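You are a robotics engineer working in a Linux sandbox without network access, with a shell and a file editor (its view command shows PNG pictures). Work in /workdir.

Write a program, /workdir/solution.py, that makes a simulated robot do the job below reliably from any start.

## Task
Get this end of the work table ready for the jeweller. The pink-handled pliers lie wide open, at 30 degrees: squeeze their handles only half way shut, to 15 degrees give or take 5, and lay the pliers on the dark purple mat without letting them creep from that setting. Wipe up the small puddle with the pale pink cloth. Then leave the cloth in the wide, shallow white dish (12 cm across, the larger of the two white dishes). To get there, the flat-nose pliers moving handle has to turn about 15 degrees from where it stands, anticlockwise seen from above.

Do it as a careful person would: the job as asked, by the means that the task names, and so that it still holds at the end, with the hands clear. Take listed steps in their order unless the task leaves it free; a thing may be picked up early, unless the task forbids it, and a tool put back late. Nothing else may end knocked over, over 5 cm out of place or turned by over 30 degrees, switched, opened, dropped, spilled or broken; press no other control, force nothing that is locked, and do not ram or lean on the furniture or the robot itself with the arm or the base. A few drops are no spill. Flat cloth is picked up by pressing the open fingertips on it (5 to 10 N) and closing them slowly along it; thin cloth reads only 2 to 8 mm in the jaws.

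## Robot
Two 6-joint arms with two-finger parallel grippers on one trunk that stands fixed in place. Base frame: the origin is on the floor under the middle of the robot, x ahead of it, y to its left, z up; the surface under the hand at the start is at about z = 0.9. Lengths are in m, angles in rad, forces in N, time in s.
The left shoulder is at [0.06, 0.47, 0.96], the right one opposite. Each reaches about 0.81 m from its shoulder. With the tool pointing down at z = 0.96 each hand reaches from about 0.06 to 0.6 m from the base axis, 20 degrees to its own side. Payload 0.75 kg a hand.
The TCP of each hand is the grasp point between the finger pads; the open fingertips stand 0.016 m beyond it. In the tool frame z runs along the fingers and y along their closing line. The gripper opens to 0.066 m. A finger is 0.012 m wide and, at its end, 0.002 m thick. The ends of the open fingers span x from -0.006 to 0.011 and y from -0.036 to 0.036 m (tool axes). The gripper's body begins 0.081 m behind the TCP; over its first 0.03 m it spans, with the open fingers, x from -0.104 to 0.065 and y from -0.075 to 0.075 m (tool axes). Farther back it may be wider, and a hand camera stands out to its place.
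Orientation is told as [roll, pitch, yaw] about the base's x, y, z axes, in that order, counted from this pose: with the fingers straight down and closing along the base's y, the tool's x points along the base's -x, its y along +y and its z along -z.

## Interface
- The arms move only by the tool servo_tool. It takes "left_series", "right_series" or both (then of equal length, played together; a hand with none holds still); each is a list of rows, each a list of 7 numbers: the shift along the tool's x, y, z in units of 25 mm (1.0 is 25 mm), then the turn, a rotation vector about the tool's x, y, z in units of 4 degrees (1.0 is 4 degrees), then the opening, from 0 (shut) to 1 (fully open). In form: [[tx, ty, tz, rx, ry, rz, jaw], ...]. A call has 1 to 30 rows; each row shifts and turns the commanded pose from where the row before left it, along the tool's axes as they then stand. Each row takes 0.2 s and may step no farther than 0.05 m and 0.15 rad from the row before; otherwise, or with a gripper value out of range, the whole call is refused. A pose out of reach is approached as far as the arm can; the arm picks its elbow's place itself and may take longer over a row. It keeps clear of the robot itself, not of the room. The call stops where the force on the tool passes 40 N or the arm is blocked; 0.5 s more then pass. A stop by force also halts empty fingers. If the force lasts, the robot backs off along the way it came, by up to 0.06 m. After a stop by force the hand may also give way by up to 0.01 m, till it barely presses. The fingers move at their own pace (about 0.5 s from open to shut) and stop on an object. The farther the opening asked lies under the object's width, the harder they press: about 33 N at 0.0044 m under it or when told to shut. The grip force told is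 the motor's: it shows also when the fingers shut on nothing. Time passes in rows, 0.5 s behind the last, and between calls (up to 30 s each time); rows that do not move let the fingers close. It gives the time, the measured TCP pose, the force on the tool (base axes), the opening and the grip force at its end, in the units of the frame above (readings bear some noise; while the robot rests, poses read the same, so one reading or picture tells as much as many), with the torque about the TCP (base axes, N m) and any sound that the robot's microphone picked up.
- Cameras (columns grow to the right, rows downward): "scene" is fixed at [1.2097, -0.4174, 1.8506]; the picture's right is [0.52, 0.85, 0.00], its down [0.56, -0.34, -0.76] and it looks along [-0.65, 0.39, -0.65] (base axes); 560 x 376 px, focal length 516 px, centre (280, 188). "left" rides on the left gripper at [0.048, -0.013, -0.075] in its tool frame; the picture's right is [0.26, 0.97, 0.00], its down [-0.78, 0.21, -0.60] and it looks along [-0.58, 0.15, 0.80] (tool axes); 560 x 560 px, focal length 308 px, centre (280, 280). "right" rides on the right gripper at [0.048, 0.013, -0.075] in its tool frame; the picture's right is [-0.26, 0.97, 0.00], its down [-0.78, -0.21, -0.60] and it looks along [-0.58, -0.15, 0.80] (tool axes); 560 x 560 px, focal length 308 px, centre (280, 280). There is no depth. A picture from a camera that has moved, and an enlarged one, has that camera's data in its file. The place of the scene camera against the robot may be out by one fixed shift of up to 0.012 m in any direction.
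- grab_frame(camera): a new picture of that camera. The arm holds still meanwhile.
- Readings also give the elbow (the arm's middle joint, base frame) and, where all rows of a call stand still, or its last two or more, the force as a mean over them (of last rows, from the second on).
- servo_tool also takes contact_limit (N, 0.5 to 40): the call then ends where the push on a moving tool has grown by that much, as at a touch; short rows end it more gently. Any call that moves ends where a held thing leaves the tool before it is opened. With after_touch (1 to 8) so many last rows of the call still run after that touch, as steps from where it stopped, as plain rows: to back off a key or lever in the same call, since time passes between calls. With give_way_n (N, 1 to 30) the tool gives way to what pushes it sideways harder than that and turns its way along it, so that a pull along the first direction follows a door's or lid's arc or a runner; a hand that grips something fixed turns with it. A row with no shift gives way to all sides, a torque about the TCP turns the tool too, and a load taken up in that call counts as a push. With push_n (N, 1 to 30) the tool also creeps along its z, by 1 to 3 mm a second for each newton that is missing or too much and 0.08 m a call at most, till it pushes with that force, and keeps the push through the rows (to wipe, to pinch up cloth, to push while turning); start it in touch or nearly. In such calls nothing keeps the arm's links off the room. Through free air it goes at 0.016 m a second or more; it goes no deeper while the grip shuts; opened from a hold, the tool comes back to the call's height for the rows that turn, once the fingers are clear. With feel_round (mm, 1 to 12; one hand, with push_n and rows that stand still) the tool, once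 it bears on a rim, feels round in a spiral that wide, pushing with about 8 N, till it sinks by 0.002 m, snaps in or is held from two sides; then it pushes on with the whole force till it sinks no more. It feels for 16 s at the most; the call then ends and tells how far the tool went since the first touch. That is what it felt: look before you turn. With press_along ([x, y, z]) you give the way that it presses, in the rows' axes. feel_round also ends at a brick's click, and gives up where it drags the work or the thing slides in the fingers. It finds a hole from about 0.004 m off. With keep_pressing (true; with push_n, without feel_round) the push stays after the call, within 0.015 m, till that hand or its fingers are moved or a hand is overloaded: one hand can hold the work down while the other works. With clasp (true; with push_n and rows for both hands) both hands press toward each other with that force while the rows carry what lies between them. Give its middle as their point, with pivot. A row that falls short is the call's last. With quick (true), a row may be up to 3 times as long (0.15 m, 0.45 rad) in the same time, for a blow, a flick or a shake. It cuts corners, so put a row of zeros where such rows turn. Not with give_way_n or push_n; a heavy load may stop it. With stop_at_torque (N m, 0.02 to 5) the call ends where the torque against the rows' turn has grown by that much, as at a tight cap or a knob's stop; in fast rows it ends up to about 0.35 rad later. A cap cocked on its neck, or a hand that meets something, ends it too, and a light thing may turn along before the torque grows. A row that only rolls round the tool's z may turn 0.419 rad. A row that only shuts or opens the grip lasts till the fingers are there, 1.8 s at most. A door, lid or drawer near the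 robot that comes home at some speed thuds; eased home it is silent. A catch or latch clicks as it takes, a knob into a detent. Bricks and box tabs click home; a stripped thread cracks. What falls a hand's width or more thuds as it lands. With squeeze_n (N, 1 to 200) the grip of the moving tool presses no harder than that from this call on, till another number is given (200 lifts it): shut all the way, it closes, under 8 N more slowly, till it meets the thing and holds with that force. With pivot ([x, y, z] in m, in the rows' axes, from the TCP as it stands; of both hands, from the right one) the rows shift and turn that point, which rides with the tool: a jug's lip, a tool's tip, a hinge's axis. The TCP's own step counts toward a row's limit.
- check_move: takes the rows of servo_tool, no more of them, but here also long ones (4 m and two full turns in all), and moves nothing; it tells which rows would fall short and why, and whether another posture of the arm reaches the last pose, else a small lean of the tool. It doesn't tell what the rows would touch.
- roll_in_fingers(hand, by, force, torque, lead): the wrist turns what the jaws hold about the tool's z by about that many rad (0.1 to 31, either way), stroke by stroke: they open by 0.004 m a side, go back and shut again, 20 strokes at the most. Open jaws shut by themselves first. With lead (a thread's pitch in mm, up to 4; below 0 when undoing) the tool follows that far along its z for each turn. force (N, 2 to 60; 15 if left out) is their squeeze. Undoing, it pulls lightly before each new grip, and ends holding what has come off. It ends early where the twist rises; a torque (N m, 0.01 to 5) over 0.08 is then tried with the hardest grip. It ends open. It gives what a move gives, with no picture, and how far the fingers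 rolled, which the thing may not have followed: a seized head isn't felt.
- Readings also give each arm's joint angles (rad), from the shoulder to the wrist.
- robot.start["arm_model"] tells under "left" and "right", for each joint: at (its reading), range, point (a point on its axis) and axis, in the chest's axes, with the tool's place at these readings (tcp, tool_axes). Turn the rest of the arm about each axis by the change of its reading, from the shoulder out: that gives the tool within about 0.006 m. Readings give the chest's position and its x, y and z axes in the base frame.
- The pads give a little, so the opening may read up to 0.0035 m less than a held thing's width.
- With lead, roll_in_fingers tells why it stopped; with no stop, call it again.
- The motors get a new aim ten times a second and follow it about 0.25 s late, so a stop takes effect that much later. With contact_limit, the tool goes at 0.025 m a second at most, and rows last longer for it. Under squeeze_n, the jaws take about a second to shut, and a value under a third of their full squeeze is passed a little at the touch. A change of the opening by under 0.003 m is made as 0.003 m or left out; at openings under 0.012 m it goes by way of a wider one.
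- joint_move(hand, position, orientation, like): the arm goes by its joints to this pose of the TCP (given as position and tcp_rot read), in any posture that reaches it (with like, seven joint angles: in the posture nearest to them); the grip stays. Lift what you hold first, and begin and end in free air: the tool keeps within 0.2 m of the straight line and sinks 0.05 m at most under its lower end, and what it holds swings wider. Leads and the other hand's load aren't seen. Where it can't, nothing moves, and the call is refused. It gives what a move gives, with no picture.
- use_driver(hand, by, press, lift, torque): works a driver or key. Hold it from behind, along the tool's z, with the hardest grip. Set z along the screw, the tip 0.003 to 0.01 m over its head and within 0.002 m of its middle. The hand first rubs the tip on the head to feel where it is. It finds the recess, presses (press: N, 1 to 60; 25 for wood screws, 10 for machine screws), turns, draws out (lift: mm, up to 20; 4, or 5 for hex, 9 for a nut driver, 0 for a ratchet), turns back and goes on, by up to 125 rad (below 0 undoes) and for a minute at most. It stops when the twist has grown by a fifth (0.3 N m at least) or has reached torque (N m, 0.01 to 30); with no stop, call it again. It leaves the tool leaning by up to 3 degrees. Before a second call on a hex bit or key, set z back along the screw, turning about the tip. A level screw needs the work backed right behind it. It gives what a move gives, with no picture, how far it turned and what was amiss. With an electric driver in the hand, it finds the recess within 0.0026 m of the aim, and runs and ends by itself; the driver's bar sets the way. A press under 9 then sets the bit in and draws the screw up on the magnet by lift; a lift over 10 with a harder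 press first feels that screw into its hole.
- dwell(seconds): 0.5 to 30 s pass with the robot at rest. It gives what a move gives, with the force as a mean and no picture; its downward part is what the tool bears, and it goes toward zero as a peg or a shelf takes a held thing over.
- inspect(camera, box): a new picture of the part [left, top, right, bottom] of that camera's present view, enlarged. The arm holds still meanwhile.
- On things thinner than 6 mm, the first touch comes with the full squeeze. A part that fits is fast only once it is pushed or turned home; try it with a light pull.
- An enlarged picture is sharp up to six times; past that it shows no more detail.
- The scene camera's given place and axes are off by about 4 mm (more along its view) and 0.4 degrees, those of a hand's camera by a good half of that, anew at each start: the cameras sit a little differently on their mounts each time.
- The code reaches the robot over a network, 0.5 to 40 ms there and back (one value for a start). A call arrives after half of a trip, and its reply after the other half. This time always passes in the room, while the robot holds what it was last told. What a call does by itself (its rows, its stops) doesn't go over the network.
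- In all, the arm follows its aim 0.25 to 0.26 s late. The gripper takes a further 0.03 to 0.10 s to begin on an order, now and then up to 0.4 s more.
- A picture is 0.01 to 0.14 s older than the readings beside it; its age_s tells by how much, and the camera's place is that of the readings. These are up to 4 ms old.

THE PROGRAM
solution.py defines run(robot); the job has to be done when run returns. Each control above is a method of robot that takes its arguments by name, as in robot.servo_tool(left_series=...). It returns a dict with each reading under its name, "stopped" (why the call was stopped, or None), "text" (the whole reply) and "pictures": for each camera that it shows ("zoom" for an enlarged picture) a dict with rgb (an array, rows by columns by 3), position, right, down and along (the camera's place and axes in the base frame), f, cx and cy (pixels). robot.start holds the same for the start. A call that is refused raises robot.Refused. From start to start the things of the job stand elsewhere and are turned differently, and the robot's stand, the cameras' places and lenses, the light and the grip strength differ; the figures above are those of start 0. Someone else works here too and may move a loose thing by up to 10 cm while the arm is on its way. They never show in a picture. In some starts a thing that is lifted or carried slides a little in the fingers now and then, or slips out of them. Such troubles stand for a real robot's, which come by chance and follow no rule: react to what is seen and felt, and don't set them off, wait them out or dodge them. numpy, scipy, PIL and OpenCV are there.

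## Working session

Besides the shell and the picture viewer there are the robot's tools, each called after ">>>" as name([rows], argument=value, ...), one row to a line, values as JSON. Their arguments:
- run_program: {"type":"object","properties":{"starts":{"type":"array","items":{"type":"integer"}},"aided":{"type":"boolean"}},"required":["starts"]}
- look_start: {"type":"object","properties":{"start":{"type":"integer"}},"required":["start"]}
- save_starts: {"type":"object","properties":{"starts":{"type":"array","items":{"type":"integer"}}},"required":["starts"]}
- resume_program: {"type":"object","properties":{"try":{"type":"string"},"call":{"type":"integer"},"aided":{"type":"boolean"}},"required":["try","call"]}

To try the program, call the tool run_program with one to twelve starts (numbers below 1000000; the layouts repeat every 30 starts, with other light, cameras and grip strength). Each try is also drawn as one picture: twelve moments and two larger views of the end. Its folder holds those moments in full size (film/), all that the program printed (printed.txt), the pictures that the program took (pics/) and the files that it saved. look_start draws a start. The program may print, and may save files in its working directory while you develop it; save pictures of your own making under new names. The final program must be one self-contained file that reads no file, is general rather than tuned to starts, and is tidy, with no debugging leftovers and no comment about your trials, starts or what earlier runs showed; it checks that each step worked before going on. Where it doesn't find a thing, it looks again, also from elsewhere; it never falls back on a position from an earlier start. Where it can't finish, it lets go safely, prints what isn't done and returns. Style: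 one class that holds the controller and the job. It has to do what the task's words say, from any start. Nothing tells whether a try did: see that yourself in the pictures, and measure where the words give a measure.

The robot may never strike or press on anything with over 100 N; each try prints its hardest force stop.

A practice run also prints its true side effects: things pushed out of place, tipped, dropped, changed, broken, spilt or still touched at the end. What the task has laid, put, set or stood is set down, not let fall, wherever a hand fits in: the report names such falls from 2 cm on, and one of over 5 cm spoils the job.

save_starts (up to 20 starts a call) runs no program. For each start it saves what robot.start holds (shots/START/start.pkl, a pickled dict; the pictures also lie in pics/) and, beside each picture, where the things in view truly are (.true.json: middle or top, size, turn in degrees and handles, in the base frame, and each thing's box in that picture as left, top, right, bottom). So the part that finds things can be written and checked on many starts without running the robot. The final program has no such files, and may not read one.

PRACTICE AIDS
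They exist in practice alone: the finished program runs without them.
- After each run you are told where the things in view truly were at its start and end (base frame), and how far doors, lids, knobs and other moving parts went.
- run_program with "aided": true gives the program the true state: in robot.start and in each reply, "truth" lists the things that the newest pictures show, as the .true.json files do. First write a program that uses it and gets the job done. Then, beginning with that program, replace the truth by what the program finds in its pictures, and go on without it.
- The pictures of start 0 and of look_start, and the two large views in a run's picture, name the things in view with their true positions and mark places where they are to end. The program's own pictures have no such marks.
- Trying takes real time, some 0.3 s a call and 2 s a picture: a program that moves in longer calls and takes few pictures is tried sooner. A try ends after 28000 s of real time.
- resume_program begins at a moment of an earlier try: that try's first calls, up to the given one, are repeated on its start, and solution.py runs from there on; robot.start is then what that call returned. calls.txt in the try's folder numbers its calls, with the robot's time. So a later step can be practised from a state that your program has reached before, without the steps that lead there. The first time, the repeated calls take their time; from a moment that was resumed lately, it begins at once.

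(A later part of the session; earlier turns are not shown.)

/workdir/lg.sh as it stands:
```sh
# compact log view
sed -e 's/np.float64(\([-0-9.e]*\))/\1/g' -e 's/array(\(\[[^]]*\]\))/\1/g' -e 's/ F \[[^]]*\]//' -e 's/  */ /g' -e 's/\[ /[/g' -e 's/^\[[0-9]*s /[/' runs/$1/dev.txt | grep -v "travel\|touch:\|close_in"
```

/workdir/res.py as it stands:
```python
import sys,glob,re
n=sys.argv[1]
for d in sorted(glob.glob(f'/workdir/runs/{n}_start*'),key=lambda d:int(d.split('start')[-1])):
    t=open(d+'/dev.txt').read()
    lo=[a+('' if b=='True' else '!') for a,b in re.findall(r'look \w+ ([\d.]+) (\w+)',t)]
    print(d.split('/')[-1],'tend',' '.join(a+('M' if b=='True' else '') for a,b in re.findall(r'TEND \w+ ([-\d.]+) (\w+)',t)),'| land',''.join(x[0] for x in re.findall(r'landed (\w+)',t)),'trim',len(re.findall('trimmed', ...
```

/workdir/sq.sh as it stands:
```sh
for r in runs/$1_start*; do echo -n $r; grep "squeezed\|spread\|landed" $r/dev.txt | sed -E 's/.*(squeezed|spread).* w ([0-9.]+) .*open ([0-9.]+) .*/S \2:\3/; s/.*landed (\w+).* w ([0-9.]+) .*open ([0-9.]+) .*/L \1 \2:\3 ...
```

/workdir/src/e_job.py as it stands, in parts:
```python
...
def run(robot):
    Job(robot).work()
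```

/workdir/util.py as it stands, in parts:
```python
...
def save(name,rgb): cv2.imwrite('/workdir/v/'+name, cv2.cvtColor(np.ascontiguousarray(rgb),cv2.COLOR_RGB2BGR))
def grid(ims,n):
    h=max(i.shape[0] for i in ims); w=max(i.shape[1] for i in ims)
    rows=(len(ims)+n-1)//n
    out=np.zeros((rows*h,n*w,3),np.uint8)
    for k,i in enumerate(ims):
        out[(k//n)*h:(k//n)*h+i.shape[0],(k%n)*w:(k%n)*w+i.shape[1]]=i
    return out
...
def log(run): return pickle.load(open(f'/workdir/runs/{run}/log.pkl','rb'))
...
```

>>> run_program(starts=[4,5,6,7,8,9,10,13,14,15], aided=true)

```text
start 4: the program ran to its end; ended at 310 s after 209 calls; force stops 0; side effects: none; picture: runs/024_start4/film.png
truly, at the start (base frame, m): flat-nose pliers moving handle middle [0.543, -0.238, 0.905], turned to 30.0 degrees (shut 0.0, open 30.0); flat-nose pliers middle [0.504, -0.222, 0.905], turned -119.0 degrees; bead mat top [0.36, -0.264, 0.904], turned 7.0 degrees; polishing cloth middle [0.388, -0.044, 0.901], its own corners [[0.461, 0.035, 0.902], [0.314, 0.029, 0.902], [0.316, -0.118, 0.901], [0.463, -0.111, 0.901]], 100% lying open; drip dish top [0.565, 0.126, 0.904], turned 176.0 degrees; plain ring middle [0.42, 0.08, 0.903], turned 180.0 degrees; bead mat middle [0.36, -0.264, 0.902], turned 7.0 degrees; plain ring middle [0.47, 0.08, 0.903], turned 180.0 degrees; ring reducing press ram middle [0.47, 0.26, 1.037], slid to -0.0 (shut 0.0, open 0.046); ring reducing press lever middle [0.5, 0.234, 1.203], turned to -0.0 degrees (shut 0.0, open 65.0); drip dish middle [0.565, 0.126, 0.911], turned 176.0 degrees; glass bead middle [0.571, 0.273, 0.909], turned 161.0 degrees; glass bead middle [0.57, 0.289, 0.909], turned -178.0 degrees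; glass bead middle [0.589, 0.271, 0.909], turned 176.0 degrees; glass bead middle [0.59, 0.288, 0.909], turned 156.0 degrees; glass bead middle [0.571, 0.313, 0.909], turned 157.0 degrees
truly, at the end (base frame, m): flat-nose pliers moving handle middle [0.343, -0.242, 0.909], turned to 15.1 degrees (shut 0.0, open 30.0); flat-nose pliers middle [0.359, -0.273, 0.909], turned 7.0 degrees; bead mat top [0.36, -0.266, 0.904], turned 7.0 degrees; polishing cloth middle [0.568, 0.125, 0.917], its own corners [[0.551, 0.17, 0.907], [0.553, 0.111, 0.906], [0.576, 0.084, 0.905], [0.582, 0.119, 0.91]], 27% lying open; drip dish top [0.565, 0.126, 0.904], turned 176.0 degrees; ring reducing press ram middle [0.47, 0.26, 1.037], slid to -0.0 (shut 0.0, open 0.046); bead mat middle [0.36, -0.266, 0.902], turned 7.0 degrees; ring reducing press lever middle [0.5, 0.234, 1.203], turned to -0.0 degrees (shut 0.0, open 65.0); glass bead middle [0.571, 0.33, 0.909], turned -161.0 degrees; glass bead middle [0.571, 0.313, 0.909], turned 157.0 degrees; glass bead middle [0.57, 0.289, 0.909], turned -178.0 degrees; bead sorting tray middle [0.605, 0.33, 0.91], turned 180.0 degrees; glass bead middle [0.571, 0.273, 0.909], turned 161.0 degrees; glass bead middle [0.59, 0.288, 0.909], turned 156.0 degrees; glass bead middle [0.589, 0.271, 0.909], turned 176.0 degrees
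truly, parts that move: flat-nose pliers moving handle turns from 0 (shut) to 30 (open) degrees: 30 at the start, 5.7 to 30 on the way, 15.1 at the end; ring reducing press ram slides from 0 (shut) to 46 (open) mm: -0 at the start, -0 to -0 on the way, -0 at the end; ring reducing press lever turns from 0 (shut) to 65 (open) degrees: -0 at the start, -0 to -0 on the way, -0 at the end
Done: the pliers lie half shut on the mat, the table is dry and the cloth is in the dish.

start 5: the program ran to its end; ended at 280 s after 174 calls; force stops 0; side effects: none; picture: runs/024_start5/film.png
truly, at the start (base frame, m): flat-nose pliers moving handle middle [0.532, -0.159, 0.905], turned to 30.0 degrees (shut 0.0, open 30.0); flat-nose pliers middle [0.491, -0.164, 0.905], turned -90.0 degrees; bead mat top [0.345, -0.273, 0.904], turned 176.0 degrees; polishing cloth middle [0.388, 0.007, 0.901], its own corners [[0.461, 0.085, 0.902], [0.314, 0.079, 0.902], [0.316, -0.068, 0.901], [0.463, -0.061, 0.901]], 100% lying open; drip dish top [0.612, 0.122, 0.904], turned -82.0 degrees; plain ring middle [0.42, 0.13, 0.903], turned -180.0 degrees; plain ring middle [0.47, 0.13, 0.903], turned -180.0 degrees; bead mat middle [0.345, -0.273, 0.902], turned 176.0 degrees; ring reducing press ram middle [0.47, 0.31, 1.037], slid to -0.0 (shut 0.0, open 0.046); ring reducing press lever middle [0.5, 0.284, 1.203], turned to -0.0 degrees (shut 0.0, open 65.0); drip dish middle [0.612, 0.122, 0.911], turned -82.0 degrees; glass bead middle [0.571, 0.323, 0.909], turned 161.0 degrees; glass bead middle [0.57, 0.339, 0.909], turned -178.0 degrees; glass bead middle [0.589, 0.322, 0.909], turned 176.0 degrees
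truly, at the end (base frame, m): flat-nose pliers moving handle middle [0.331, -0.255, 0.909], turned to 15.5 degrees (shut 0.0, open 30.0); flat-nose pliers middle [0.345, -0.287, 0.909], turned 4.0 degrees; bead mat top [0.345, -0.273, 0.904], turned 176.0 degrees; polishing cloth middle [0.614, 0.119, 0.916], its own corners [[0.636, 0.122, 0.905], [0.581, 0.115, 0.905], [0.644, 0.053, 0.922], [0.617, 0.111, 0.905]], 30% lying open; drip dish top [0.612, 0.122, 0.904], turned -82.0 degrees; ring reducing press ram middle [0.47, 0.31, 1.037], slid to -0.0 (shut 0.0, open 0.046); bead mat middle [0.345, -0.273, 0.902], turned 176.0 degrees; ring reducing press lever middle [0.5, 0.284, 1.203], turned to -0.0 degrees (shut 0.0, open 65.0); glass bead middle [0.57, 0.455, 0.909], turned -175.0 degrees; glass bead middle [0.571, 0.439, 0.909], turned 175.0 degrees; glass bead middle [0.57, 0.396, 0.909], turned -177.0 degrees; glass bead middle [0.57, 0.381, 0.909], turned -161.0 degrees; glass bead middle [0.59, 0.437, 0.909], turned 166.0 degrees; glass bead middle [0.571, 0.364, 0.909], turned 157.0 degrees; glass bead middle [0.59, 0.398, 0.909], turned -159.0 degrees; glass bead middle [0.589, 0.38, 0.909], turned 174.0 degrees
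truly, parts that move: flat-nose pliers moving handle turns from 0 (shut) to 30 (open) degrees: 30 at the start, 15.2 to 30 on the way, 15.5 at the end; ring reducing press ram slides from 0 (shut) to 46 (open) mm: -0 at the start, -0 to -0 on the way, -0 at the end; ring reducing press lever turns from 0 (shut) to 65 (open) degrees: -0 at the start, -0 to -0 on the way, -0 at the end
Done: the pliers lie half shut on the mat, the table is dry and the cloth is in the dish.

start 6: the program ran to its end; ended at 210 s after 145 calls; force stops 0; side effects: none; picture: runs/024_start6/film.png
truly, at the start (base frame, m): flat-nose pliers moving handle middle [0.502, -0.123, 0.905], turned to 30.0 degrees (shut 0.0, open 30.0); flat-nose pliers middle [0.491, -0.163, 0.905], turned -23.0 degrees; bead mat top [0.305, -0.284, 0.904], turned 4.0 degrees; polishing cloth middle [0.388, 0.006, 0.901], its own corners [[0.461, 0.085, 0.902], [0.314, 0.079, 0.902], [0.316, -0.068, 0.901], [0.463, -0.061, 0.901]], 100% lying open; drip dish top [0.622, 0.138, 0.904], turned -17.0 degrees; bead mat middle [0.305, -0.284, 0.902], turned 4.0 degrees; plain ring middle [0.42, 0.13, 0.903], turned 180.0 degrees; plain ring middle [0.47, 0.13, 0.903], turned 180.0 degrees; ring reducing press ram middle [0.47, 0.31, 1.037], slid to -0.0 (shut 0.0, open 0.046); ring reducing press lever middle [0.5, 0.284, 1.203], turned to -0.0 degrees (shut 0.0, open 65.0); drip dish middle [0.622, 0.138, 0.911], turned -17.0 degrees; glass bead middle [0.571, 0.323, 0.909], turned 161.0 degrees; glass bead middle [0.57, 0.339, 0.909], turned -178.0 degrees; glass bead middle [0.589, 0.321, 0.909], turned 176.0 degrees; glass bead middle [0.59, 0.338, 0.909], turned 156.0 degrees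; glass bead middle [0.571, 0.363, 0.909], turned 157.0 degrees
truly, at the end (base frame, m): flat-nose pliers moving handle middle [0.288, -0.266, 0.909], turned to 16.0 degrees (shut 0.0, open 30.0); flat-nose pliers middle [0.306, -0.297, 0.909], turned 11.0 degrees; bead mat top [0.305, -0.284, 0.904], turned 4.0 degrees; polishing cloth middle [0.341, -0.003, 0.919], its own corners [[0.363, 0.002, 0.901], [0.343, 0.008, 0.901], [0.289, 0.001, 0.901], [0.349, -0.012, 0.904]], 24% lying open; drip dish top [0.622, 0.138, 0.904], turned -17.0 degrees; plain ring middle [0.42, 0.13, 0.903], turned 180.0 degrees; plain ring middle [0.47, 0.13, 0.903], turned 180.0 degrees; bead mat middle [0.305, -0.284, 0.902], turned 4.0 degrees; ring reducing press ram middle [0.47, 0.31, 1.037], slid to -0.0 (shut 0.0, open 0.046); ring reducing press lever middle [0.5, 0.284, 1.203], turned to -0.0 degrees (shut 0.0, open 65.0); drip dish middle [0.622, 0.138, 0.911], turned -17.0 degrees; glass bead middle [0.571, 0.323, 0.909], turned 161.0 degrees; glass bead middle [0.589, 0.321, 0.909], turned 176.0 degrees; glass bead middle [0.57, 0.339, 0.909], turned -178.0 degrees; composing table clasps drawer middle [0.6, -0.049, 0.736], slid to 0.0 (shut 0.0, open 0.668); glass bead middle [0.59, 0.338, 0.909], turned 156.0 degrees
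truly, parts that move: flat-nose pliers moving handle turns from 0 (shut) to 30 (open) degrees: 30 at the start, 12.6 to 30 on the way, 16 at the end; ring reducing press ram slides from 0 (shut) to 46 (open) mm: -0 at the start, -0 to -0 on the way, -0 at the end; ring reducing press lever turns from 0 (shut) to 65 (open) degrees: -0 at the start, -0 to -0 on the way, -0 at the end; composing table clasps drawer slides from 0 (shut) to 668 (open) mm: 0 at the start, 0 to 0 on the way, 0 at the end
Stopped: the left hand cannot get a view of [ 0.8 -0.2]. Not done: leaving the cloth in the dish; making sure that the pliers still lie half shut on the mat.

start 7: the program ran to its end; ended at 269 s after 191 calls; force stops 0; side effects: none; picture: runs/024_start7/film.png
truly, at the start (base frame, m): flat-nose pliers moving handle middle [0.501, -0.178, 0.905], turned to 30.0 degrees (shut 0.0, open 30.0); flat-nose pliers middle [0.491, -0.219, 0.905], turned -21.0 degrees; bead mat top [0.31, -0.317, 0.904], turned 58.0 degrees; polishing cloth middle [0.388, -0.043, 0.901], its own corners [[0.461, 0.035, 0.902], [0.314, 0.029, 0.902], [0.316, -0.118, 0.901], [0.463, -0.111, 0.901]], 100% lying open; drip dish top [0.557, 0.101, 0.904], turned 97.0 degrees; bead mat middle [0.31, -0.317, 0.902], turned 58.0 degrees; ring reducing press ram middle [0.47, 0.26, 1.037], slid to -0.0 (shut 0.0, open 0.046); glass bead middle [0.57, 0.405, 0.909], turned -175.0 degrees; glass bead middle [0.571, 0.389, 0.909], turned 175.0 degrees; glass bead middle [0.57, 0.371, 0.909], turned -161.0 degrees; glass bead middle [0.589, 0.405, 0.909], turned 163.0 degrees; glass bead middle [0.59, 0.387, 0.909], turned 166.0 degrees; glass bead middle [0.589, 0.372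, 0.909], turned -163.0 degrees; glass bead middle [0.621, 0.405, 0.909], turned -177.0 degrees; glass bead middle [0.62, 0.389, 0.909], turned 163.0 degrees; ring reducing press lever middle [0.5, 0.234, 1.203], turned to -0.0 degrees (shut 0.0, open 65.0)
truly, at the end (base frame, m): flat-nose pliers moving handle middle [0.284, -0.32, 0.909], turned to 15.4 degrees (shut 0.0, open 30.0); flat-nose pliers middle [0.319, -0.324, 0.909], turned 64.0 degrees; bead mat top [0.308, -0.316, 0.904], turned 57.0 degrees; polishing cloth middle [0.559, 0.115, 0.919], its own corners [[0.553, 0.108, 0.905], [0.54, 0.101, 0.92], [0.578, 0.06, 0.908], [0.565, 0.11, 0.922]], 25% lying open; drip dish top [0.557, 0.101, 0.904], turned 97.0 degrees; bead mat middle [0.308, -0.316, 0.902], turned 57.0 degrees; ring reducing press ram middle [0.47, 0.26, 1.037], slid to -0.0 (shut 0.0, open 0.046); ring reducing press lever middle [0.5, 0.234, 1.203], turned to -0.0 degrees (shut 0.0, open 65.0); bead sorting tray middle [0.605, 0.33, 0.91], turned 180.0 degrees; glass bead middle [0.571, 0.273, 0.909], turned 161.0 degrees; glass bead middle [0.589, 0.272, 0.909], turned 176.0 degrees
truly, parts that move: flat-nose pliers moving handle turns from 0 (shut) to 30 (open) degrees: 30 at the start, 12 to 30 on the way, 15.4 at the end; ring reducing press ram slides from 0 (shut) to 46 (open) mm: -0 at the start, -0 to -0 on the way, -0 at the end; ring reducing press lever turns from 0 (shut) to 65 (open) degrees: -0 at the start, -0 to -0 on the way, -0 at the end; composing table clasps drawer slides from 0 (shut) to 668 (open) mm: 0 at the start, 0 to 0 on the way, 0 at the end
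Done: the pliers lie half shut on the mat, the table is dry and the cloth is in the dish.

start 8: the program ran to its end; ended at 253 s after 165 calls; force stops 0; side effects: none; picture: runs/024_start8/film.png
truly, at the start (base frame, m): flat-nose pliers moving handle middle [0.529, -0.136, 0.905], turned to 30.0 degrees (shut 0.0, open 30.0); flat-nose pliers middle [0.498, -0.164, 0.905], turned -55.0 degrees; bead mat top [0.332, -0.229, 0.904], turned 81.0 degrees; polishing cloth middle [0.388, 0.006, 0.901], its own corners [[0.461, 0.085, 0.902], [0.314, 0.079, 0.902], [0.316, -0.068, 0.901], [0.463, -0.061, 0.901]], 100% lying open; drip dish top [0.575, 0.215, 0.904], turned 179.0 degrees; bead mat middle [0.332, -0.229, 0.902], turned 81.0 degrees; plain ring middle [0.42, 0.13, 0.903], turned 180.0 degrees; plain ring middle [0.47, 0.13, 0.903], turned 180.0 degrees; ring reducing press ram middle [0.47, 0.31, 1.037], slid to -0.0 (shut 0.0, open 0.046); ring reducing press lever middle [0.5, 0.284, 1.203], turned to -0.0 degrees (shut 0.0, open 65.0); drip dish middle [0.575, 0.215, 0.911], turned 179.0 degrees; glass bead middle [0.571, 0.323, 0.909], turned 161.0 degrees; glass bead middle [0.57, 0.339, 0.909], turned -178.0 degrees; glass bead middle [0.589, 0.321, 0.909], turned 176.0 degrees; glass bead middle [0.59, 0.338, 0.909], turned 156.0 degrees; glass bead middle [0.571, 0.363, 0.909], turned 157.0 degrees
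truly, at the end (base frame, m): flat-nose pliers moving handle middle [0.351, -0.216, 0.909], turned to 15.0 degrees (shut 0.0, open 30.0); flat-nose pliers middle [0.318, -0.228, 0.909], turned -91.0 degrees; bead mat top [0.328, -0.23, 0.904], turned 81.0 degrees; polishing cloth middle [0.566, 0.214, 0.92], its own corners [[0.533, 0.223, 0.905], [0.567, 0.19, 0.906], [0.612, 0.19, 0.905], [0.564, 0.211, 0.908]], 28% lying open; drip dish top [0.575, 0.215, 0.904], turned 179.0 degrees; ring reducing press ram middle [0.47, 0.31, 1.037], slid to -0.0 (shut 0.0, open 0.046); ring reducing press lever middle [0.5, 0.284, 1.203], turned to -0.0 degrees (shut 0.0, open 65.0); glass bead middle [0.57, 0.455, 0.909], turned -175.0 degrees; glass bead middle [0.571, 0.438, 0.909], turned 175.0 degrees; glass bead middle [0.57, 0.421, 0.909], turned -161.0 degrees; bead mat middle [0.328, -0.23, 0.902], turned 81.0 degrees; glass bead middle [0.57, 0.396, 0.909], turned -177.0 degrees; glass bead middle [0.589, 0.454, 0.909], turned 163.0 degrees; glass bead middle [0.571, 0.38, 0.909], turned -161.0 degrees; glass bead middle [0.59, 0.437, 0.909], turned 166.0 degrees; glass bead middle [0.589, 0.421, 0.909], turned -163.0 degrees
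truly, parts that move: flat-nose pliers moving handle turns from 0 (shut) to 30 (open) degrees: 30 at the start, 14 to 30 on the way, 15 at the end; ring reducing press ram slides from 0 (shut) to 46 (open) mm: -0 at the start, -0 to -0 on the way, -0 at the end; ring reducing press lever turns from 0 (shut) to 65 (open) degrees: -0 at the start, -0 to -0 on the way, -0 at the end
Done: the pliers lie half shut on the mat, the table is dry and the cloth is in the dish.

start 9: the program ran to its end; ended at 262 s after 169 calls; force stops 0; side effects: none; picture: runs/024_start9/film.png
truly, at the start (base frame, m): flat-nose pliers moving handle middle [0.599, -0.179, 0.905], turned to 30.0 degrees (shut 0.0, open 30.0); flat-nose pliers middle [0.56, -0.165, 0.905], turned -117.0 degrees; bead mat top [0.357, -0.294, 0.904], turned -5.0 degrees; polishing cloth middle [0.438, 0.006, 0.901], its own corners [[0.511, 0.085, 0.902], [0.364, 0.079, 0.902], [0.366, -0.068, 0.901], [0.513, -0.061, 0.901]], 100% lying open; drip dish top [0.641, 0.16, 0.904], turned 45.0 degrees; plain ring middle [0.47, 0.13, 0.903], turned 180.0 degrees; plain ring middle [0.52, 0.13, 0.903], turned 180.0 degrees; ring reducing press ram middle [0.52, 0.31, 1.037], slid to -0.0 (shut 0.0, open 0.046); ring reducing press lever middle [0.55, 0.284, 1.203], turned to -0.0 degrees (shut 0.0, open 65.0); drip dish middle [0.641, 0.16, 0.911], turned 45.0 degrees; bead mat middle [0.357, -0.294, 0.902], turned -5.0 degrees
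truly, at the end (base frame, m): flat-nose pliers moving handle middle [0.342, -0.279, 0.909], turned to 14.7 degrees (shut 0.0, open 30.0); flat-nose pliers middle [0.355, -0.311, 0.909], turned 3.0 degrees; bead mat top [0.356, -0.299, 0.904], turned -5.0 degrees; polishing cloth middle [0.629, 0.146, 0.92], its own corners [[0.666, 0.172, 0.905], [0.617, 0.147, 0.913], [0.608, 0.125, 0.905], [0.655, 0.139, 0.905]], 27% lying open; drip dish top [0.641, 0.16, 0.904], turned 45.0 degrees; bead mat middle [0.356, -0.299, 0.902], turned -5.0 degrees; ring reducing press ram middle [0.52, 0.31, 1.037], slid to -0.0 (shut 0.0, open 0.046); ring reducing press lever middle [0.55, 0.284, 1.203], turned to -0.0 degrees (shut 0.0, open 65.0)
truly, parts that move: flat-nose pliers moving handle turns from 0 (shut) to 30 (open) degrees: 30 at the start, 14.6 to 30 on the way, 14.7 at the end; ring reducing press ram slides from 0 (shut) to 46 (open) mm: -0 at the start, -0 to -0 on the way, -0 at the end; ring reducing press lever turns from 0 (shut) to 65 (open) degrees: -0 at the start, -0 to -0 on the way, -0 at the end; composing table clasps drawer slides from 0 (shut) to 668 (open) mm: 0 at the start, 0 to 0 on the way, 0 at the end; composing table chains drawer slides from 0 (shut) to 668 (open) mm: 0 at the start, 0 to 0 on the way, 0 at the end
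Done: the pliers lie half shut on the mat, the table is dry and the cloth is in the dish.

start 10: the program ran to its end; ended at 256 s after 166 calls; force stops 0; side effects: none; picture: runs/024_start10/film.png
truly, at the start (base frame, m): flat-nose pliers moving handle middle [0.532, -0.159, 0.905], turned to 30.0 degrees (shut 0.0, open 30.0); flat-nose pliers middle [0.491, -0.164, 0.905], turned -90.0 degrees; bead mat top [0.318, -0.223, 0.904], turned -6.0 degrees; polishing cloth middle [0.388, 0.007, 0.901], its own corners [[0.461, 0.085, 0.902], [0.314, 0.079, 0.902], [0.316, -0.068, 0.901], [0.463, -0.061, 0.901]], 100% lying open; drip dish top [0.598, 0.188, 0.904], turned 15.0 degrees; plain ring middle [0.42, 0.13, 0.903], turned -180.0 degrees; bead mat middle [0.318, -0.223, 0.902], turned -6.0 degrees; plain ring middle [0.47, 0.13, 0.903], turned -180.0 degrees; ring reducing press ram middle [0.47, 0.31, 1.037], slid to -0.0 (shut 0.0, open 0.046); ring reducing press lever middle [0.5, 0.284, 1.203], turned to -0.0 degrees (shut 0.0, open 65.0); drip dish middle [0.598, 0.188, 0.911], turned 15.0 degrees
truly, at the end (base frame, m): flat-nose pliers moving handle middle [0.307, -0.207, 0.909], turned to 15.7 degrees (shut 0.0, open 30.0); flat-nose pliers middle [0.319, -0.24, 0.909], turned 0.0 degrees; bead mat top [0.319, -0.228, 0.904], turned -6.0 degrees; polishing cloth middle [0.597, 0.196, 0.918], its own corners [[0.591, 0.195, 0.905], [0.577, 0.179, 0.906], [0.624, 0.147, 0.905], [0.609, 0.199, 0.926]], 25% lying open; drip dish top [0.598, 0.188, 0.904], turned 15.0 degrees; ring reducing press ram middle [0.47, 0.31, 1.037], slid to -0.0 (shut 0.0, open 0.046); ring reducing press lever middle [0.5, 0.284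, 1.203], turned to -0.0 degrees (shut 0.0, open 65.0); bead mat middle [0.319, -0.228, 0.902], turned -6.0 degrees; bead sorting tray middle [0.605, 0.38, 0.91], turned 180.0 degrees
truly, parts that move: flat-nose pliers moving handle turns from 0 (shut) to 30 (open) degrees: 30 at the start, 13.8 to 30 on the way, 15.7 at the end; ring reducing press ram slides from 0 (shut) to 46 (open) mm: -0 at the start, -0 to -0 on the way, -0 at the end; ring reducing press lever turns from 0 (shut) to 65 (open) degrees: -0 at the start, -0 to -0 on the way, -0 at the end; composing table clasps drawer slides from 0 (shut) to 668 (open) mm: 0 at the start, 0 to 0 on the way, 0 at the end
Done: the pliers lie half shut on the mat, the table is dry and the cloth is in the dish.

start 13: the program ran to its end; ended at 236 s after 149 calls; force stops 0; side effects: none; picture: runs/024_start13/film.png
truly, at the start (base frame, m): flat-nose pliers moving handle middle [0.529, -0.096, 0.905], turned to 30.0 degrees (shut 0.0, open 30.0); flat-nose pliers middle [0.487, -0.097, 0.905], turned -96.0 degrees; bead mat top [0.327, -0.153, 0.904], turned 111.0 degrees; polishing cloth middle [0.388, 0.057, 0.901], its own corners [[0.461, 0.135, 0.902], [0.314, 0.129, 0.902], [0.316, -0.018, 0.901], [0.463, -0.011, 0.901]], 100% lying open; drip dish top [0.587, 0.153, 0.904], turned -175.0 degrees; bead mat middle [0.327, -0.153, 0.902], turned 111.0 degrees; plain ring middle [0.42, 0.18, 0.903], turned -180.0 degrees; plain ring middle [0.47, 0.18, 0.903], turned -180.0 degrees; ring reducing press ram middle [0.47, 0.36, 1.037], slid to -0.0 (shut 0.0, open 0.046); ring reducing press lever middle [0.5, 0.334, 1.203], turned to -0.0 degrees (shut 0.0, open 65.0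); drip dish middle [0.587, 0.153, 0.911], turned -175.0 degrees; glass bead middle [0.571, 0.373, 0.909], turned 161.0 degrees; glass bead middle [0.57, 0.389, 0.909], turned -178.0 degrees; glass bead middle [0.589, 0.372, 0.909], turned 176.0 degrees
truly, at the end (base frame, m): flat-nose pliers moving handle middle [0.332, -0.134, 0.909], turned to 12.5 degrees (shut 0.0, open 30.0); flat-nose pliers middle [0.311, -0.16, 0.909], turned -61.0 degrees; bead mat top [0.322, -0.157, 0.904], turned 112.0 degrees; polishing cloth middle [0.594, 0.154, 0.921], its own corners [[0.582, 0.176, 0.905], [0.531, 0.168, 0.927], [0.571, 0.108, 0.909], [0.618, 0.146, 0.908]], 32% lying open; drip dish top [0.587, 0.153, 0.904], turned -175.0 degrees; ring reducing press ram middle [0.47, 0.36, 1.037], slid to -0.0 (shut 0.0, open 0.046); ring reducing press lever middle [0.5, 0.334, 1.203], turned to -0.0 degrees (shut 0.0, open 65.0); glass bead middle [0.571, 0.414, 0.909], turned 157.0 degrees; glass bead middle [0.57, 0.389, 0.909], turned -178.0 degrees; glass bead middle [0.571, 0.373, 0.909], turned 161.0 degrees; glass bead middle [0.59, 0.388, 0.909], turned 156.0 degrees; bead sorting tray middle [0.605, 0.43, 0.91], turned 180.0 degrees; glass bead middle [0.589, 0.372, 0.909], turned 176.0 degrees; bead mat middle [0.322, -0.157, 0.902], turned 112.0 degrees; plain ring middle [0.42, 0.18, 0.903], turned -180.0 degrees; glass bead middle [0.621, 0.389, 0.909], turned -180.0 degrees
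truly, parts that move: flat-nose pliers moving handle turns from 0 (shut) to 30 (open) degrees: 30 at the start, 12.5 to 30 on the way, 12.5 at the end; ring reducing press ram slides from 0 (shut) to 46 (open) mm: -0 at the start, -0 to -0 on the way, -0 at the end; ring reducing press lever turns from 0 (shut) to 65 (open) degrees: -0 at the start, -0 to -0 on the way, -0 at the end
Done: the pliers lie half shut on the mat, the table is dry and the cloth is in the dish.

start 14: the program ran to its end; ended at 237 s after 149 calls; force stops 0; side effects: none; picture: runs/024_start14/film.png
truly, at the start (base frame, m): flat-nose pliers moving handle middle [0.542, -0.14, 0.905], turned to 30.0 degrees (shut 0.0, open 30.0); flat-nose pliers middle [0.503, -0.155, 0.905], turned -75.0 degrees; bead mat top [0.317, -0.281, 0.904], turned -78.0 degrees; polishing cloth middle [0.388, 0.006, 0.901], its own corners [[0.461, 0.085, 0.902], [0.314, 0.079, 0.902], [0.316, -0.068, 0.901], [0.463, -0.061, 0.901]], 100% lying open; drip dish top [0.582, 0.119, 0.904], turned 177.0 degrees; bead mat middle [0.317, -0.281, 0.902], turned -78.0 degrees; plain ring middle [0.42, 0.13, 0.903], turned 180.0 degrees; plain ring middle [0.47, 0.13, 0.903], turned 180.0 degrees; ring reducing press ram middle [0.47, 0.31, 1.037], slid to -0.0 (shut 0.0, open 0.046); drip dish middle [0.582, 0.119, 0.911], turned 177.0 degrees; ring reducing press lever middle [0.5, 0.284, 1.203], turned to -0.0 degrees (shut 0.0, open 65.0); glass bead middle [0.571, 0.323, 0.909], turned 161.0 degrees; composing table clasps drawer middle [0.6, -0.049, 0.736], slid to 0.0 (shut 0.0, open 0.668)
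truly, at the end (base frame, m): flat-nose pliers moving handle middle [0.332, -0.263, 0.909], turned to 16.0 degrees (shut 0.0, open 30.0); flat-nose pliers middle [0.304, -0.285, 0.909], turned -71.0 degrees; bead mat top [0.317, -0.281, 0.904], turned -78.0 degrees; polishing cloth middle [0.582, 0.116, 0.92], its own corners [[0.595, 0.114, 0.92], [0.552, 0.111, 0.905], [0.581, 0.067, 0.912], [0.587, 0.115, 0.91]], 23% lying open; drip dish top [0.582, 0.119, 0.904], turned 177.0 degrees; ring reducing press ram middle [0.47, 0.31, 1.037], slid to -0.0 (shut 0.0, open 0.046); bead mat middle [0.317, -0.281, 0.902], turned -78.0 degrees; ring reducing press lever middle [0.5, 0.284, 1.203], turned to -0.0 degrees (shut 0.0, open 65.0); glass bead middle [0.571, 0.323, 0.909], turned 161.0 degrees; bead sorting tray middle [0.605, 0.38, 0.91], turned 180.0 degrees; glass bead middle [0.59, 0.338, 0.909], turned 156.0 degrees; glass bead middle [0.621, 0.398, 0.909], turned 165.0 degrees; glass bead middle [0.589, 0.321, 0.909], turned 176.0 degrees; glass bead middle [0.639, 0.397, 0.909], turned 173.0 degrees; glass bead middle [0.621, 0.339, 0.909], turned -180.0 degrees; glass bead middle [0.64, 0.379, 0.909], turned -180.0 degrees
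truly, parts that move: flat-nose pliers moving handle turns from 0 (shut) to 30 (open) degrees: 30 at the start, 15.7 to 30 on the way, 16 at the end; ring reducing press ram slides from 0 (shut) to 46 (open) mm: -0 at the start, -0 to -0 on the way, -0 at the end; ring reducing press lever turns from 0 (shut) to 65 (open) degrees: -0 at the start, -0 to -0 on the way, -0 at the end; composing table clasps drawer slides from 0 (shut) to 668 (open) mm: 0 at the start, 0 to 0 on the way, 0 at the end
Done: the pliers lie half shut on the mat, the table is dry and the cloth is in the dish.

start 15: the program ran to its end; ended at 237 s after 146 calls; force stops 0; side effects: none; picture: runs/024_start15/film.png
truly, at the start (base frame, m): flat-nose pliers moving handle middle [0.532, -0.059, 0.905], turned to 30.0 degrees (shut 0.0, open 30.0); flat-nose pliers middle [0.49, -0.064, 0.905], turned -90.0 degrees; bead mat top [0.336, -0.122, 0.904], turned -152.0 degrees; polishing cloth middle [0.388, 0.106, 0.901], its own corners [[0.461, 0.185, 0.902], [0.314, 0.179, 0.902], [0.316, 0.032, 0.901], [0.463, 0.039, 0.901]], 100% lying open; drip dish top [0.625, 0.264, 0.904], turned 75.0 degrees; plain ring middle [0.42, 0.23, 0.903], turned 180.0 degrees; bead mat middle [0.336, -0.122, 0.902], turned -152.0 degrees; plain ring middle [0.47, 0.23, 0.903], turned 180.0 degrees; ring reducing press ram middle [0.47, 0.41, 1.037], slid to -0.0 (shut 0.0, open 0.046); ring reducing press lever middle [0.5, 0.384, 1.203], turned to -0.0 degrees (shut 0.0, open 65.0); drip dish middle [0.625, 0.264, 0.911], turned 75.0 degrees
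truly, at the end (base frame, m): flat-nose pliers moving handle middle [0.316, -0.112, 0.909], turned to 17.7 degrees (shut 0.0, open 30.0); flat-nose pliers middle [0.344, -0.135, 0.909], turned 32.0 degrees; bead mat top [0.334, -0.122, 0.904], turned -152.0 degrees; polishing cloth middle [0.63, 0.258, 0.922], its own corners [[0.644, 0.268, 0.905], [0.585, 0.292, 0.908], [0.654, 0.262, 0.905], [0.657, 0.281, 0.906]], 28% lying open; drip dish top [0.625, 0.264, 0.904], turned 75.0 degrees; ring reducing press ram middle [0.47, 0.41, 1.037], slid to -0.0 (shut 0.0, open 0.046); ring reducing press lever middle [0.5, 0.384, 1.203], turned to -0.0 degrees (shut 0.0, open 65.0); plain ring middle [0.42, 0.23, 0.903], turned 180.0 degrees; bead sorting tray middle [0.605, 0.48, 0.91], turned 180.0 degrees; plain ring middle [0.47, 0.23, 0.903], turned 180.0 degrees; bead mat middle [0.334, -0.122, 0.902], turned -152.0 degrees
truly, parts that move: flat-nose pliers moving handle turns from 0 (shut) to 30 (open) degrees: 30 at the start, 16 to 30 on the way, 17.7 at the end; ring reducing press ram slides from 0 (shut) to 46 (open) mm: -0 at the start, -0 to -0 on the way, -0 at the end; ring reducing press lever turns from 0 (shut) to 65 (open) degrees: -0 at the start, -0 to -0 on the way, -0 at the end; composing table clasps drawer slides from 0 (shut) to 668 (open) mm: 0 at the start, 0 to 0 on the way, 0 at the end; composing table chains drawer slides from 0 (shut) to 668 (open) mm: 0 at the start, 0 to 0 on the way, 0 at the end
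Done: the pliers lie half shut on the mat, the table is dry and the cloth is in the dish.
```

```bash
cd /workdir && python3 res.py 024
```

```text
024_start4 tend 15.8 -9.6 1.8 6.1M -0.4M | land TTTT trim 2 drawn 0 pinch 2 drops ['0.0'] stow T lost 0 otherstops 0 looks 10 [] 
024_start5 tend 16.3 -0.2 0.0M | land TT trim 0 drawn 0 pinch 2 drops ['0.0'] stow T lost 0 otherstops 0 looks 6 [] 
024_start6 tend 16.5 -3.1 0.5M | land TT trim 0 drawn 0 pinch 1 drops ['1.04'] stow  lost 0 otherstops 0 looks 6 ['0.53!'] EXC
024_start7 tend 16.7 -3.5 -0.2 -0.5M | land TTT trim 0 drawn 0 pinch 2 drops ['0.88'] stow T lost 0 otherstops 0 looks 8 ['0.27!'] 
024_start8 tend 16.5 -1.8 -0.7M | land TT trim 0 drawn 0 pinch 2 drops ['0.2'] stow T lost 1 otherstops 0 looks 10 [] 
024_start9 tend 15.6 0.8 -0.9M | land TT trim 0 drawn 0 pinch 2 drops ['0.0'] stow T lost 0 otherstops 0 looks 6 ['0.64!'] 
024_start10 tend 16.4 -1.7 -0.1M | land TT trim 0 drawn 0 pinch 2 drops ['0.0'] stow T lost 0 otherstops 0 looks 6 ['0.56!'] 
024_start13 tend 16.8 0.7 -3.0M | land TT trim 0 drawn 0 pinch 1 drops ['0.88'] stow T lost 1 otherstops 0 looks 5 [] 
024_start14 tend 15.7 0.2 0.3M | land TT trim 0 drawn 0 pinch 2 drops ['0.44'] stow T lost 1 otherstops 0 looks 6 ['0.74!'] 
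024_start15 tend 16.6 0.7 2.2M | land TT trim 2 drawn 0 pinch 1 drops ['0.0'] stow T lost 1 otherstops 0 looks 5 [] 
```

```bash
cd /workdir && sh lg.sh 024_start6 | sed -n '/CKPT dry_table/,$p' | sed 's/swing \[[^]]*\]//; s/TRUE piv.*//' | cut -c1-150 | grep -v "^ *[~^]\|^ File\|^ *self\.\|^$"; sh lg.sh 024_start4 | grep -v "glide\| pliers (\|along\|mat \[\|squeezed\|spread" | sed -n '1,/CKPT dry/p' | sed 's/swing \[[^]]*\]//' | cut -c1-150; grep -h "look.*False" runs/024_start*/dev.txt | cut -c1-100
```

```text
[#110] CKPT dry_table call 109
[#115] puddle [495.7 -77.5 900. ] 34.4 dish [623.8 135.5 904. ] room [344. 0. 900.]
[#115] wipe costs {'left': 0.8107378062046529, 'right': 0.2672553739924713}
[#116] cloth ([389. , 4.4, 900. ], 1.0, 0) TRUE [0.388, 0.006, 0.901] None
[#120] look right 0.81 True error [-1.2 0.4 -0.5] [3.3 -6.4 -0.8]
[#120] cloth ([388.9, 4.7, 900. ], 0.92, 0) TRUE [0.388, 0.006, 0.901] None
[#122] overlap 0.96 TRUE [0.388, 0.006, 0.901] None
[#122] hover p [385.1 -1.3 938.6]  yaw 55.2 w 65.9 g 0.2 
[#126] pinched p [389. 0.9 919.4]  yaw 55.4 w 2.0 g 32.4 
[#127] lifted p [387.3 0.9 1031.4]  yaw 55.5 w 2.0 g 31.7 
[#130] wipe start p [429.7 -34.5 920.3]  yaw 42.3 w 2.0 g 31.9 
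[#132] wipe end p [484.4 -69.6 918.9]  yaw 41.3 w 2.0 g 32.1 
[#136] lowered p [342.7 -2.5 957.1]  yaw 58.1 w 2.0 g 32.0 
[#141] DROPS 1.04 [522.4 -85.1 900. ]
[#141] CKPT stow_cloth call 140
[#142] cloth ([353.2, -7.8, 900. ], 0.87, 45) TRUE [0.341, -0.003, 0.919] None
[#146] look left 0.53 False error [-0.9 -4.4 -4.6] [-2.8 -14.2 -1.5]
[#146] cloth ([793.2, -229. , 900. ], 0.81, 27) TRUE [0.341, -0.003, 0.919] None
[#146] Traceback (most recent call last):
 steps[0][0]()
 raise RuntimeError(f'the {hand} hand cannot get a view of {np.round(point[:2], 2)}')
RuntimeError: the left hand cannot get a view of [0.8 -0.2]
[#9] press [456.9 251.3 900. ]
[#9] CKPT tend_pliers call 8
[#11] TEND False 15.8 False
[#15] look right 0.77 True error [-0.2 1.1 -2.4] [-17.7 -12.2 -0.2]
[#20] sink [0.4 -0.7 -14.5] -3.6
[#21] sink [-0.3 -0.2 -11.7] -4.8
[#22] sink [-0.9 -0.6 -8.9] -6.0
[#23] sink [0.3 0.2 -3.8] -4.9
[#24] sink [-0.1 1.3 1. ] -4.0
[#26] landed True p [496.5 -245.7 915.9]  yaw -133.4 w 66.0 g 0.0 TRUE piv [0.501, -0.248, 0.905] open 30.0 yaw -119.0 tilt 0
[#43] look right 0.75 True error [0.1 1.9 -2.7] [-16.4 -13.2 -1.4]
[#43] TEND True -9.6 False
[#47] look right 0.68 True error [-0. 1.7 -2.7] [-16.7 -12.6 -1.3]
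[#52] sink [-0.2 -0.4 -12.9] 1.5
[#53] sink [0.8 -0.1 -6.9] 3.5
[#54] sink [0.3 -0.2 -4.7] 1.7
[#55] sink [-0.1 -0.5 -1.6] 0.8
[#58] landed True p [517.8 -218.2 916.7]  yaw -131.8 w 15.2 g 0.1 TRUE piv [0.499, -0.248, 0.905] open 7.3 yaw -128.0 tilt 0
[#69] look right 0.74 True error [0.1 1.6 -2.7] [-16.4 -12. -0.9]
[#69] TEND True 1.8 False
[#73] look right 0.78 True error [-0.2 1.5 -2.8] [-17.3 -11.6 -0.1]
[#79] sink [0.1 0.7 -11. ] 3.2
[#80] sink [-0.9 0.3 -7.9] 2.3
[#81] sink [1.4 -0.7 -0.1] 6.1
[#83] landed True p [488.3 -213. 915.4]  yaw -110.1 w 32.8 g 0.2 TRUE piv [0.498, -0.249, 0.905] open 17.1 yaw -123.0 tilt 0
[#84] eased p [486.1 -211.1 915.3]  yaw -109.7 w 14.4 g 7.9 TRUE piv [0.496, -0.248, 0.905] open 21.3 yaw -119.0 tilt 0
[#85] gripped p [486.1 -211. 915.3]  yaw -109.7 w 13.6 g 30.6 TRUE piv [0.495, -0.247, 0.905] open 20.9 yaw -121.0 tilt 0
[#87] trimmed p [488.5 -211.5 915.9]  yaw -114.6 w 13.6 g 31.2 TRUE piv [0.493, -0.247, 0.905] open 20.7 yaw -126.0 tilt 0
[#90] lifted p [487.1 -213.8 945. ]  yaw -115.0 w 13.6 g 31.0 TRUE piv [0.492, -0.249, 0.935] open 20.7 yaw -126.0 tilt 2
[#107] set p [325.7 -297.6 928.2]  yaw 29.5 w 13.4 g 30.5 TRUE piv [0.381, -0.261, 0.911] open 21.6 yaw 17.0 tilt 6
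[#109] trimmed p [328.7 -292.7 921.2]  yaw 24.5 w 13.4 g 30.8 TRUE piv [0.381, -0.262, 0.91] open 21.6 yaw 12.0 tilt 5
[#111] open p [326.9 -293.1 921.7]  yaw 24.4 w 30.8 g 0.0 TRUE piv [0.381, -0.262, 0.909] open 21.3 yaw 12.0 tilt 0
[#116] look right 0.73 True error [0.6 1.4 -2.1] [-20.5 -15.3 -0. ]
[#118] TEND True 6.1 True
[#122] look right 0.72 True error [0.4 0.8 -2.1] [-21. -14.6 0.4]
[#127] sink [0.2 -0.2 -12.6] 4.8
[#128] sink [-0.6 0. -11.3] 2.1
[#129] sink [-0.1 0.3 -7. ] 2.4
[#130] sink [-1.5 1. -3.6] 1.8
[#131] sink [0.5 -0.4 0.5] 2.4
[#133] landed True p [340.3 -273.4 920.6]  yaw 1.5 w 65.8 g 0.0 TRUE piv [0.381, -0.262, 0.909] open 21.3 yaw 12.0 tilt 0
[#150] look right 0.67 True error [0.3 0.9 -2.1] [-20.8 -14.1 0.3]
[#152] TEND True -0.4 True
[#152] CKPT dry_table call 151
[79s #63] look right 0.56 False error [1.9 0.8 0.5] [-14.7   1.5  -0.8]
[134s #95] look right 0.74 False error [ -1.2 -12.7   0.5] [-19.8   4.1 -15.9]
[210s #146] look left 0.53 False error [-0.9 -4.4 -4.6] [ -2.8 -14.2  -1.5]
[229s #173] look left 0.27 False error [0.8 0.7 1.7] [-19.2  -6.7   1.3]
[150s #110] look right 0.64 False error [-3.3 -2.9 -0. ] [ -0.1 -12.4  -9.6]
```

```bash
cd /workdir && grep -n "look.*False" runs/024_start*/dev.txt | cut -d: -f1,3 | cut -c1-60; sh sq.sh 024; sh lg.sh 024_start4 | awk -F'#' '{split($2,a,"]"); if (a[1]>=26 && a[1]<=43) print}' | sed 's/swing \[[^]]*\]//' | cut -c1-150
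python3 -c "
from util import *
ims=[]
def pic(run,i,w=380):
    p=list(log(run)[i][2]['pictures'].values())[-1]['rgb']; s=w/max(p.shape[:2]); p=cv2.resize(p,None,fx=s,fy=s,interpolation=cv2.INTER_AREA).copy(); cv2.putText(p,run[4:]+' '+str(i),(4,18),0,0.6,(255,0,0),2); return p
save('a.png',grid([pic('024_start6',140),pic('024_start6',144),pic('024_start6',145),pic('024_start7',171),pic('024_start7',172),pic('024_start14',93),pic('024_start14',94),pic('024_start9',108)],4))"
```

```text
runs/024_start10/dev.txt:[79s #63] look right 0.56 False err
runs/024_start14/dev.txt:[134s #95] look right 0.74 False er
runs/024_start6/dev.txt:[210s #146] look left 0.53 False err
runs/024_start7/dev.txt:[229s #173] look left 0.27 False err
runs/024_start9/dev.txt:[150s #110] look right 0.64 False er
runs/024_start10
  True 66.0:28.1 | 47.9:27.5 45.7:24.8 44.4:22.7 43.2:20.5 41.8:18.1 39.6:13.8 
  True 32.3:13.8 | 
runs/024_start13
  True 65.8:30.0 | 54.2:29.5 50.2:27.5 49.3:26.5 47.6:24.3 46.4:24.0 44.4:23.0 43.5:22.3 41.5:20.0 40.6:19.5 38.6:16.8 37.4:16.0 
  True 32.8:16.0 | 
runs/024_start14
  True 66.0:30.0 | 53.9:29.9 50.9:27.9 49.0:24.1 47.9:23.1 45.8:20.6 44.9:19.1 43.0:15.7 
  True 32.6:15.7 | 
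runs/024_start15
  True 66.1:30.0 | 53.6:29.2 51.4:17.7 45.5:16.0 
  True 33.3:16.0 | 
runs/024_start4
  True 66.0:30.0 | 53.6:28.4 50.4:5.7 
  True 15.2:7.3 | 19.2:13.2 22.0:17.1 
  True 32.8:17.1 | 
  True 65.8:21.3 | 63.0:21.2 54.2:18.7 50.6:15.1 
runs/024_start5
  True 65.8:30.0 | 50.3:28.1 49.1:27.3 47.6:25.1 46.3:24.6 44.4:21.2 43.3:21.0 41.3:18.1 40.3:16.7 39.3:15.3 
  True 32.9:15.2 | 
runs/024_start6
  True 65.9:30.0 | 53.9:29.8 51.2:28.5 49.1:24.9 47.3:23.3 46.3:21.7 44.2:18.6 43.3:18.5 41.3:12.6 
  True 33.3:12.6 | 
runs/024_start7
  True 65.1:30.0 | 50.8:28.0 49.1:26.7 48.1:24.9 43.7:18.8 46.2:18.7 42.4:18.0 38.2:12.1 
  True 15.8:15.1 | 
  True 32.5:15.2 | 
runs/024_start8
  True 66.0:30.0 | 55.0:29.1 50.7:26.6 49.4:24.8 48.4:23.3 46.0:19.8 42.5:14.0 
  True 32.8:14.0 | 
runs/024_start9
  True 65.8:30.0 | 57.1:29.8 54.1:28.4 50.2:23.9 49.4:23.5 47.5:20.4 45.6:16.6 44.6:16.2 
  True 32.0:16.2 | 
[#26] landed True p [496.5 -245.7 915.9]  yaw -133.4 w 66.0 g 0.0 TRUE piv [0.501, -0.248, 0.905] open 30.0 yaw -119.0 tilt 0
[#27] pliers ([483.5, -257.5, 905. , 46.4, 29.9], 0.999, 0.96, 0.95) TRUE [0.501, -0.248, 0.905] open 30.0 yaw -119.0 tilt 0
[#28] squeezed p [496. -245. 915.9]  yaw -133.5 w 63.0 g 0.3 TRUE piv [0.501, -0.248, 0.905] open 30.0 yaw -119.0 tilt 0
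[#29] pliers ([483.6, -257.4, 905. , 46.4, 30. ], 1.002, 0.96, 0.95) TRUE [0.501, -0.248, 0.905] open 30.0 yaw -119.0 tilt 0
[#30] squeezed p [495.8 -244.4 915.9]  yaw -133.5 w 60.0 g 0.3 TRUE piv [0.501, -0.248, 0.905] open 30.0 yaw -119.0 tilt 0
[#31] pliers ([483.4, -257.2, 905. , 46.3, 30.1], 1.002, 0.96, 0.95) TRUE [0.501, -0.248, 0.905] open 30.0 yaw -119.0 tilt 0
[#32] squeezed p [495.6 -243.7 916.1]  yaw -133.3 w 57.4 g 0.3 TRUE piv [0.501, -0.248, 0.905] open 30.0 yaw -119.0 tilt 0
[#33] pliers ([483.5, -257.4, 905. , 46.3, 30. ], 0.999, 0.95, 0.95) TRUE [0.501, -0.248, 0.905] open 30.0 yaw -119.0 tilt 0
[#34] squeezed p [494.9 -243.2 915.8]  yaw -133.3 w 53.6 g 0.6 TRUE piv [0.501, -0.247, 0.905] open 28.4 yaw -119.0 tilt 0
[#35] pliers ([482.6, -256.6, 905. , 46.7, 28.3], 1.0, 0.95, 0.95) TRUE [0.501, -0.247, 0.905] open 28.4 yaw -119.0 tilt 0
[#36] squeezed p [496.6 -244.6 916. ]  yaw -133.7 w 50.4 g 0.0 TRUE piv [0.499, -0.248, 0.905] open 5.7 yaw -129.0 tilt 0
[#37] pliers ([481.1, -257.8, 905. , 48.5, 5.5], 0.999, 0.94, 0.95) TRUE [0.499, -0.248, 0.905] open 5.7 yaw -129.0 tilt 0
[#43] look right 0.75 True error [0.1 1.9 -2.7] [-16.4 -13.2 -1.4]
[#43] pliers ([481.3, -257.8, 905. , 48.2, 5.4], 0.998, 0.94, 1.0) TRUE [0.499, -0.248, 0.905] open 5.7 yaw -129.0 tilt 0
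[#43] TEND True -9.6 False
```

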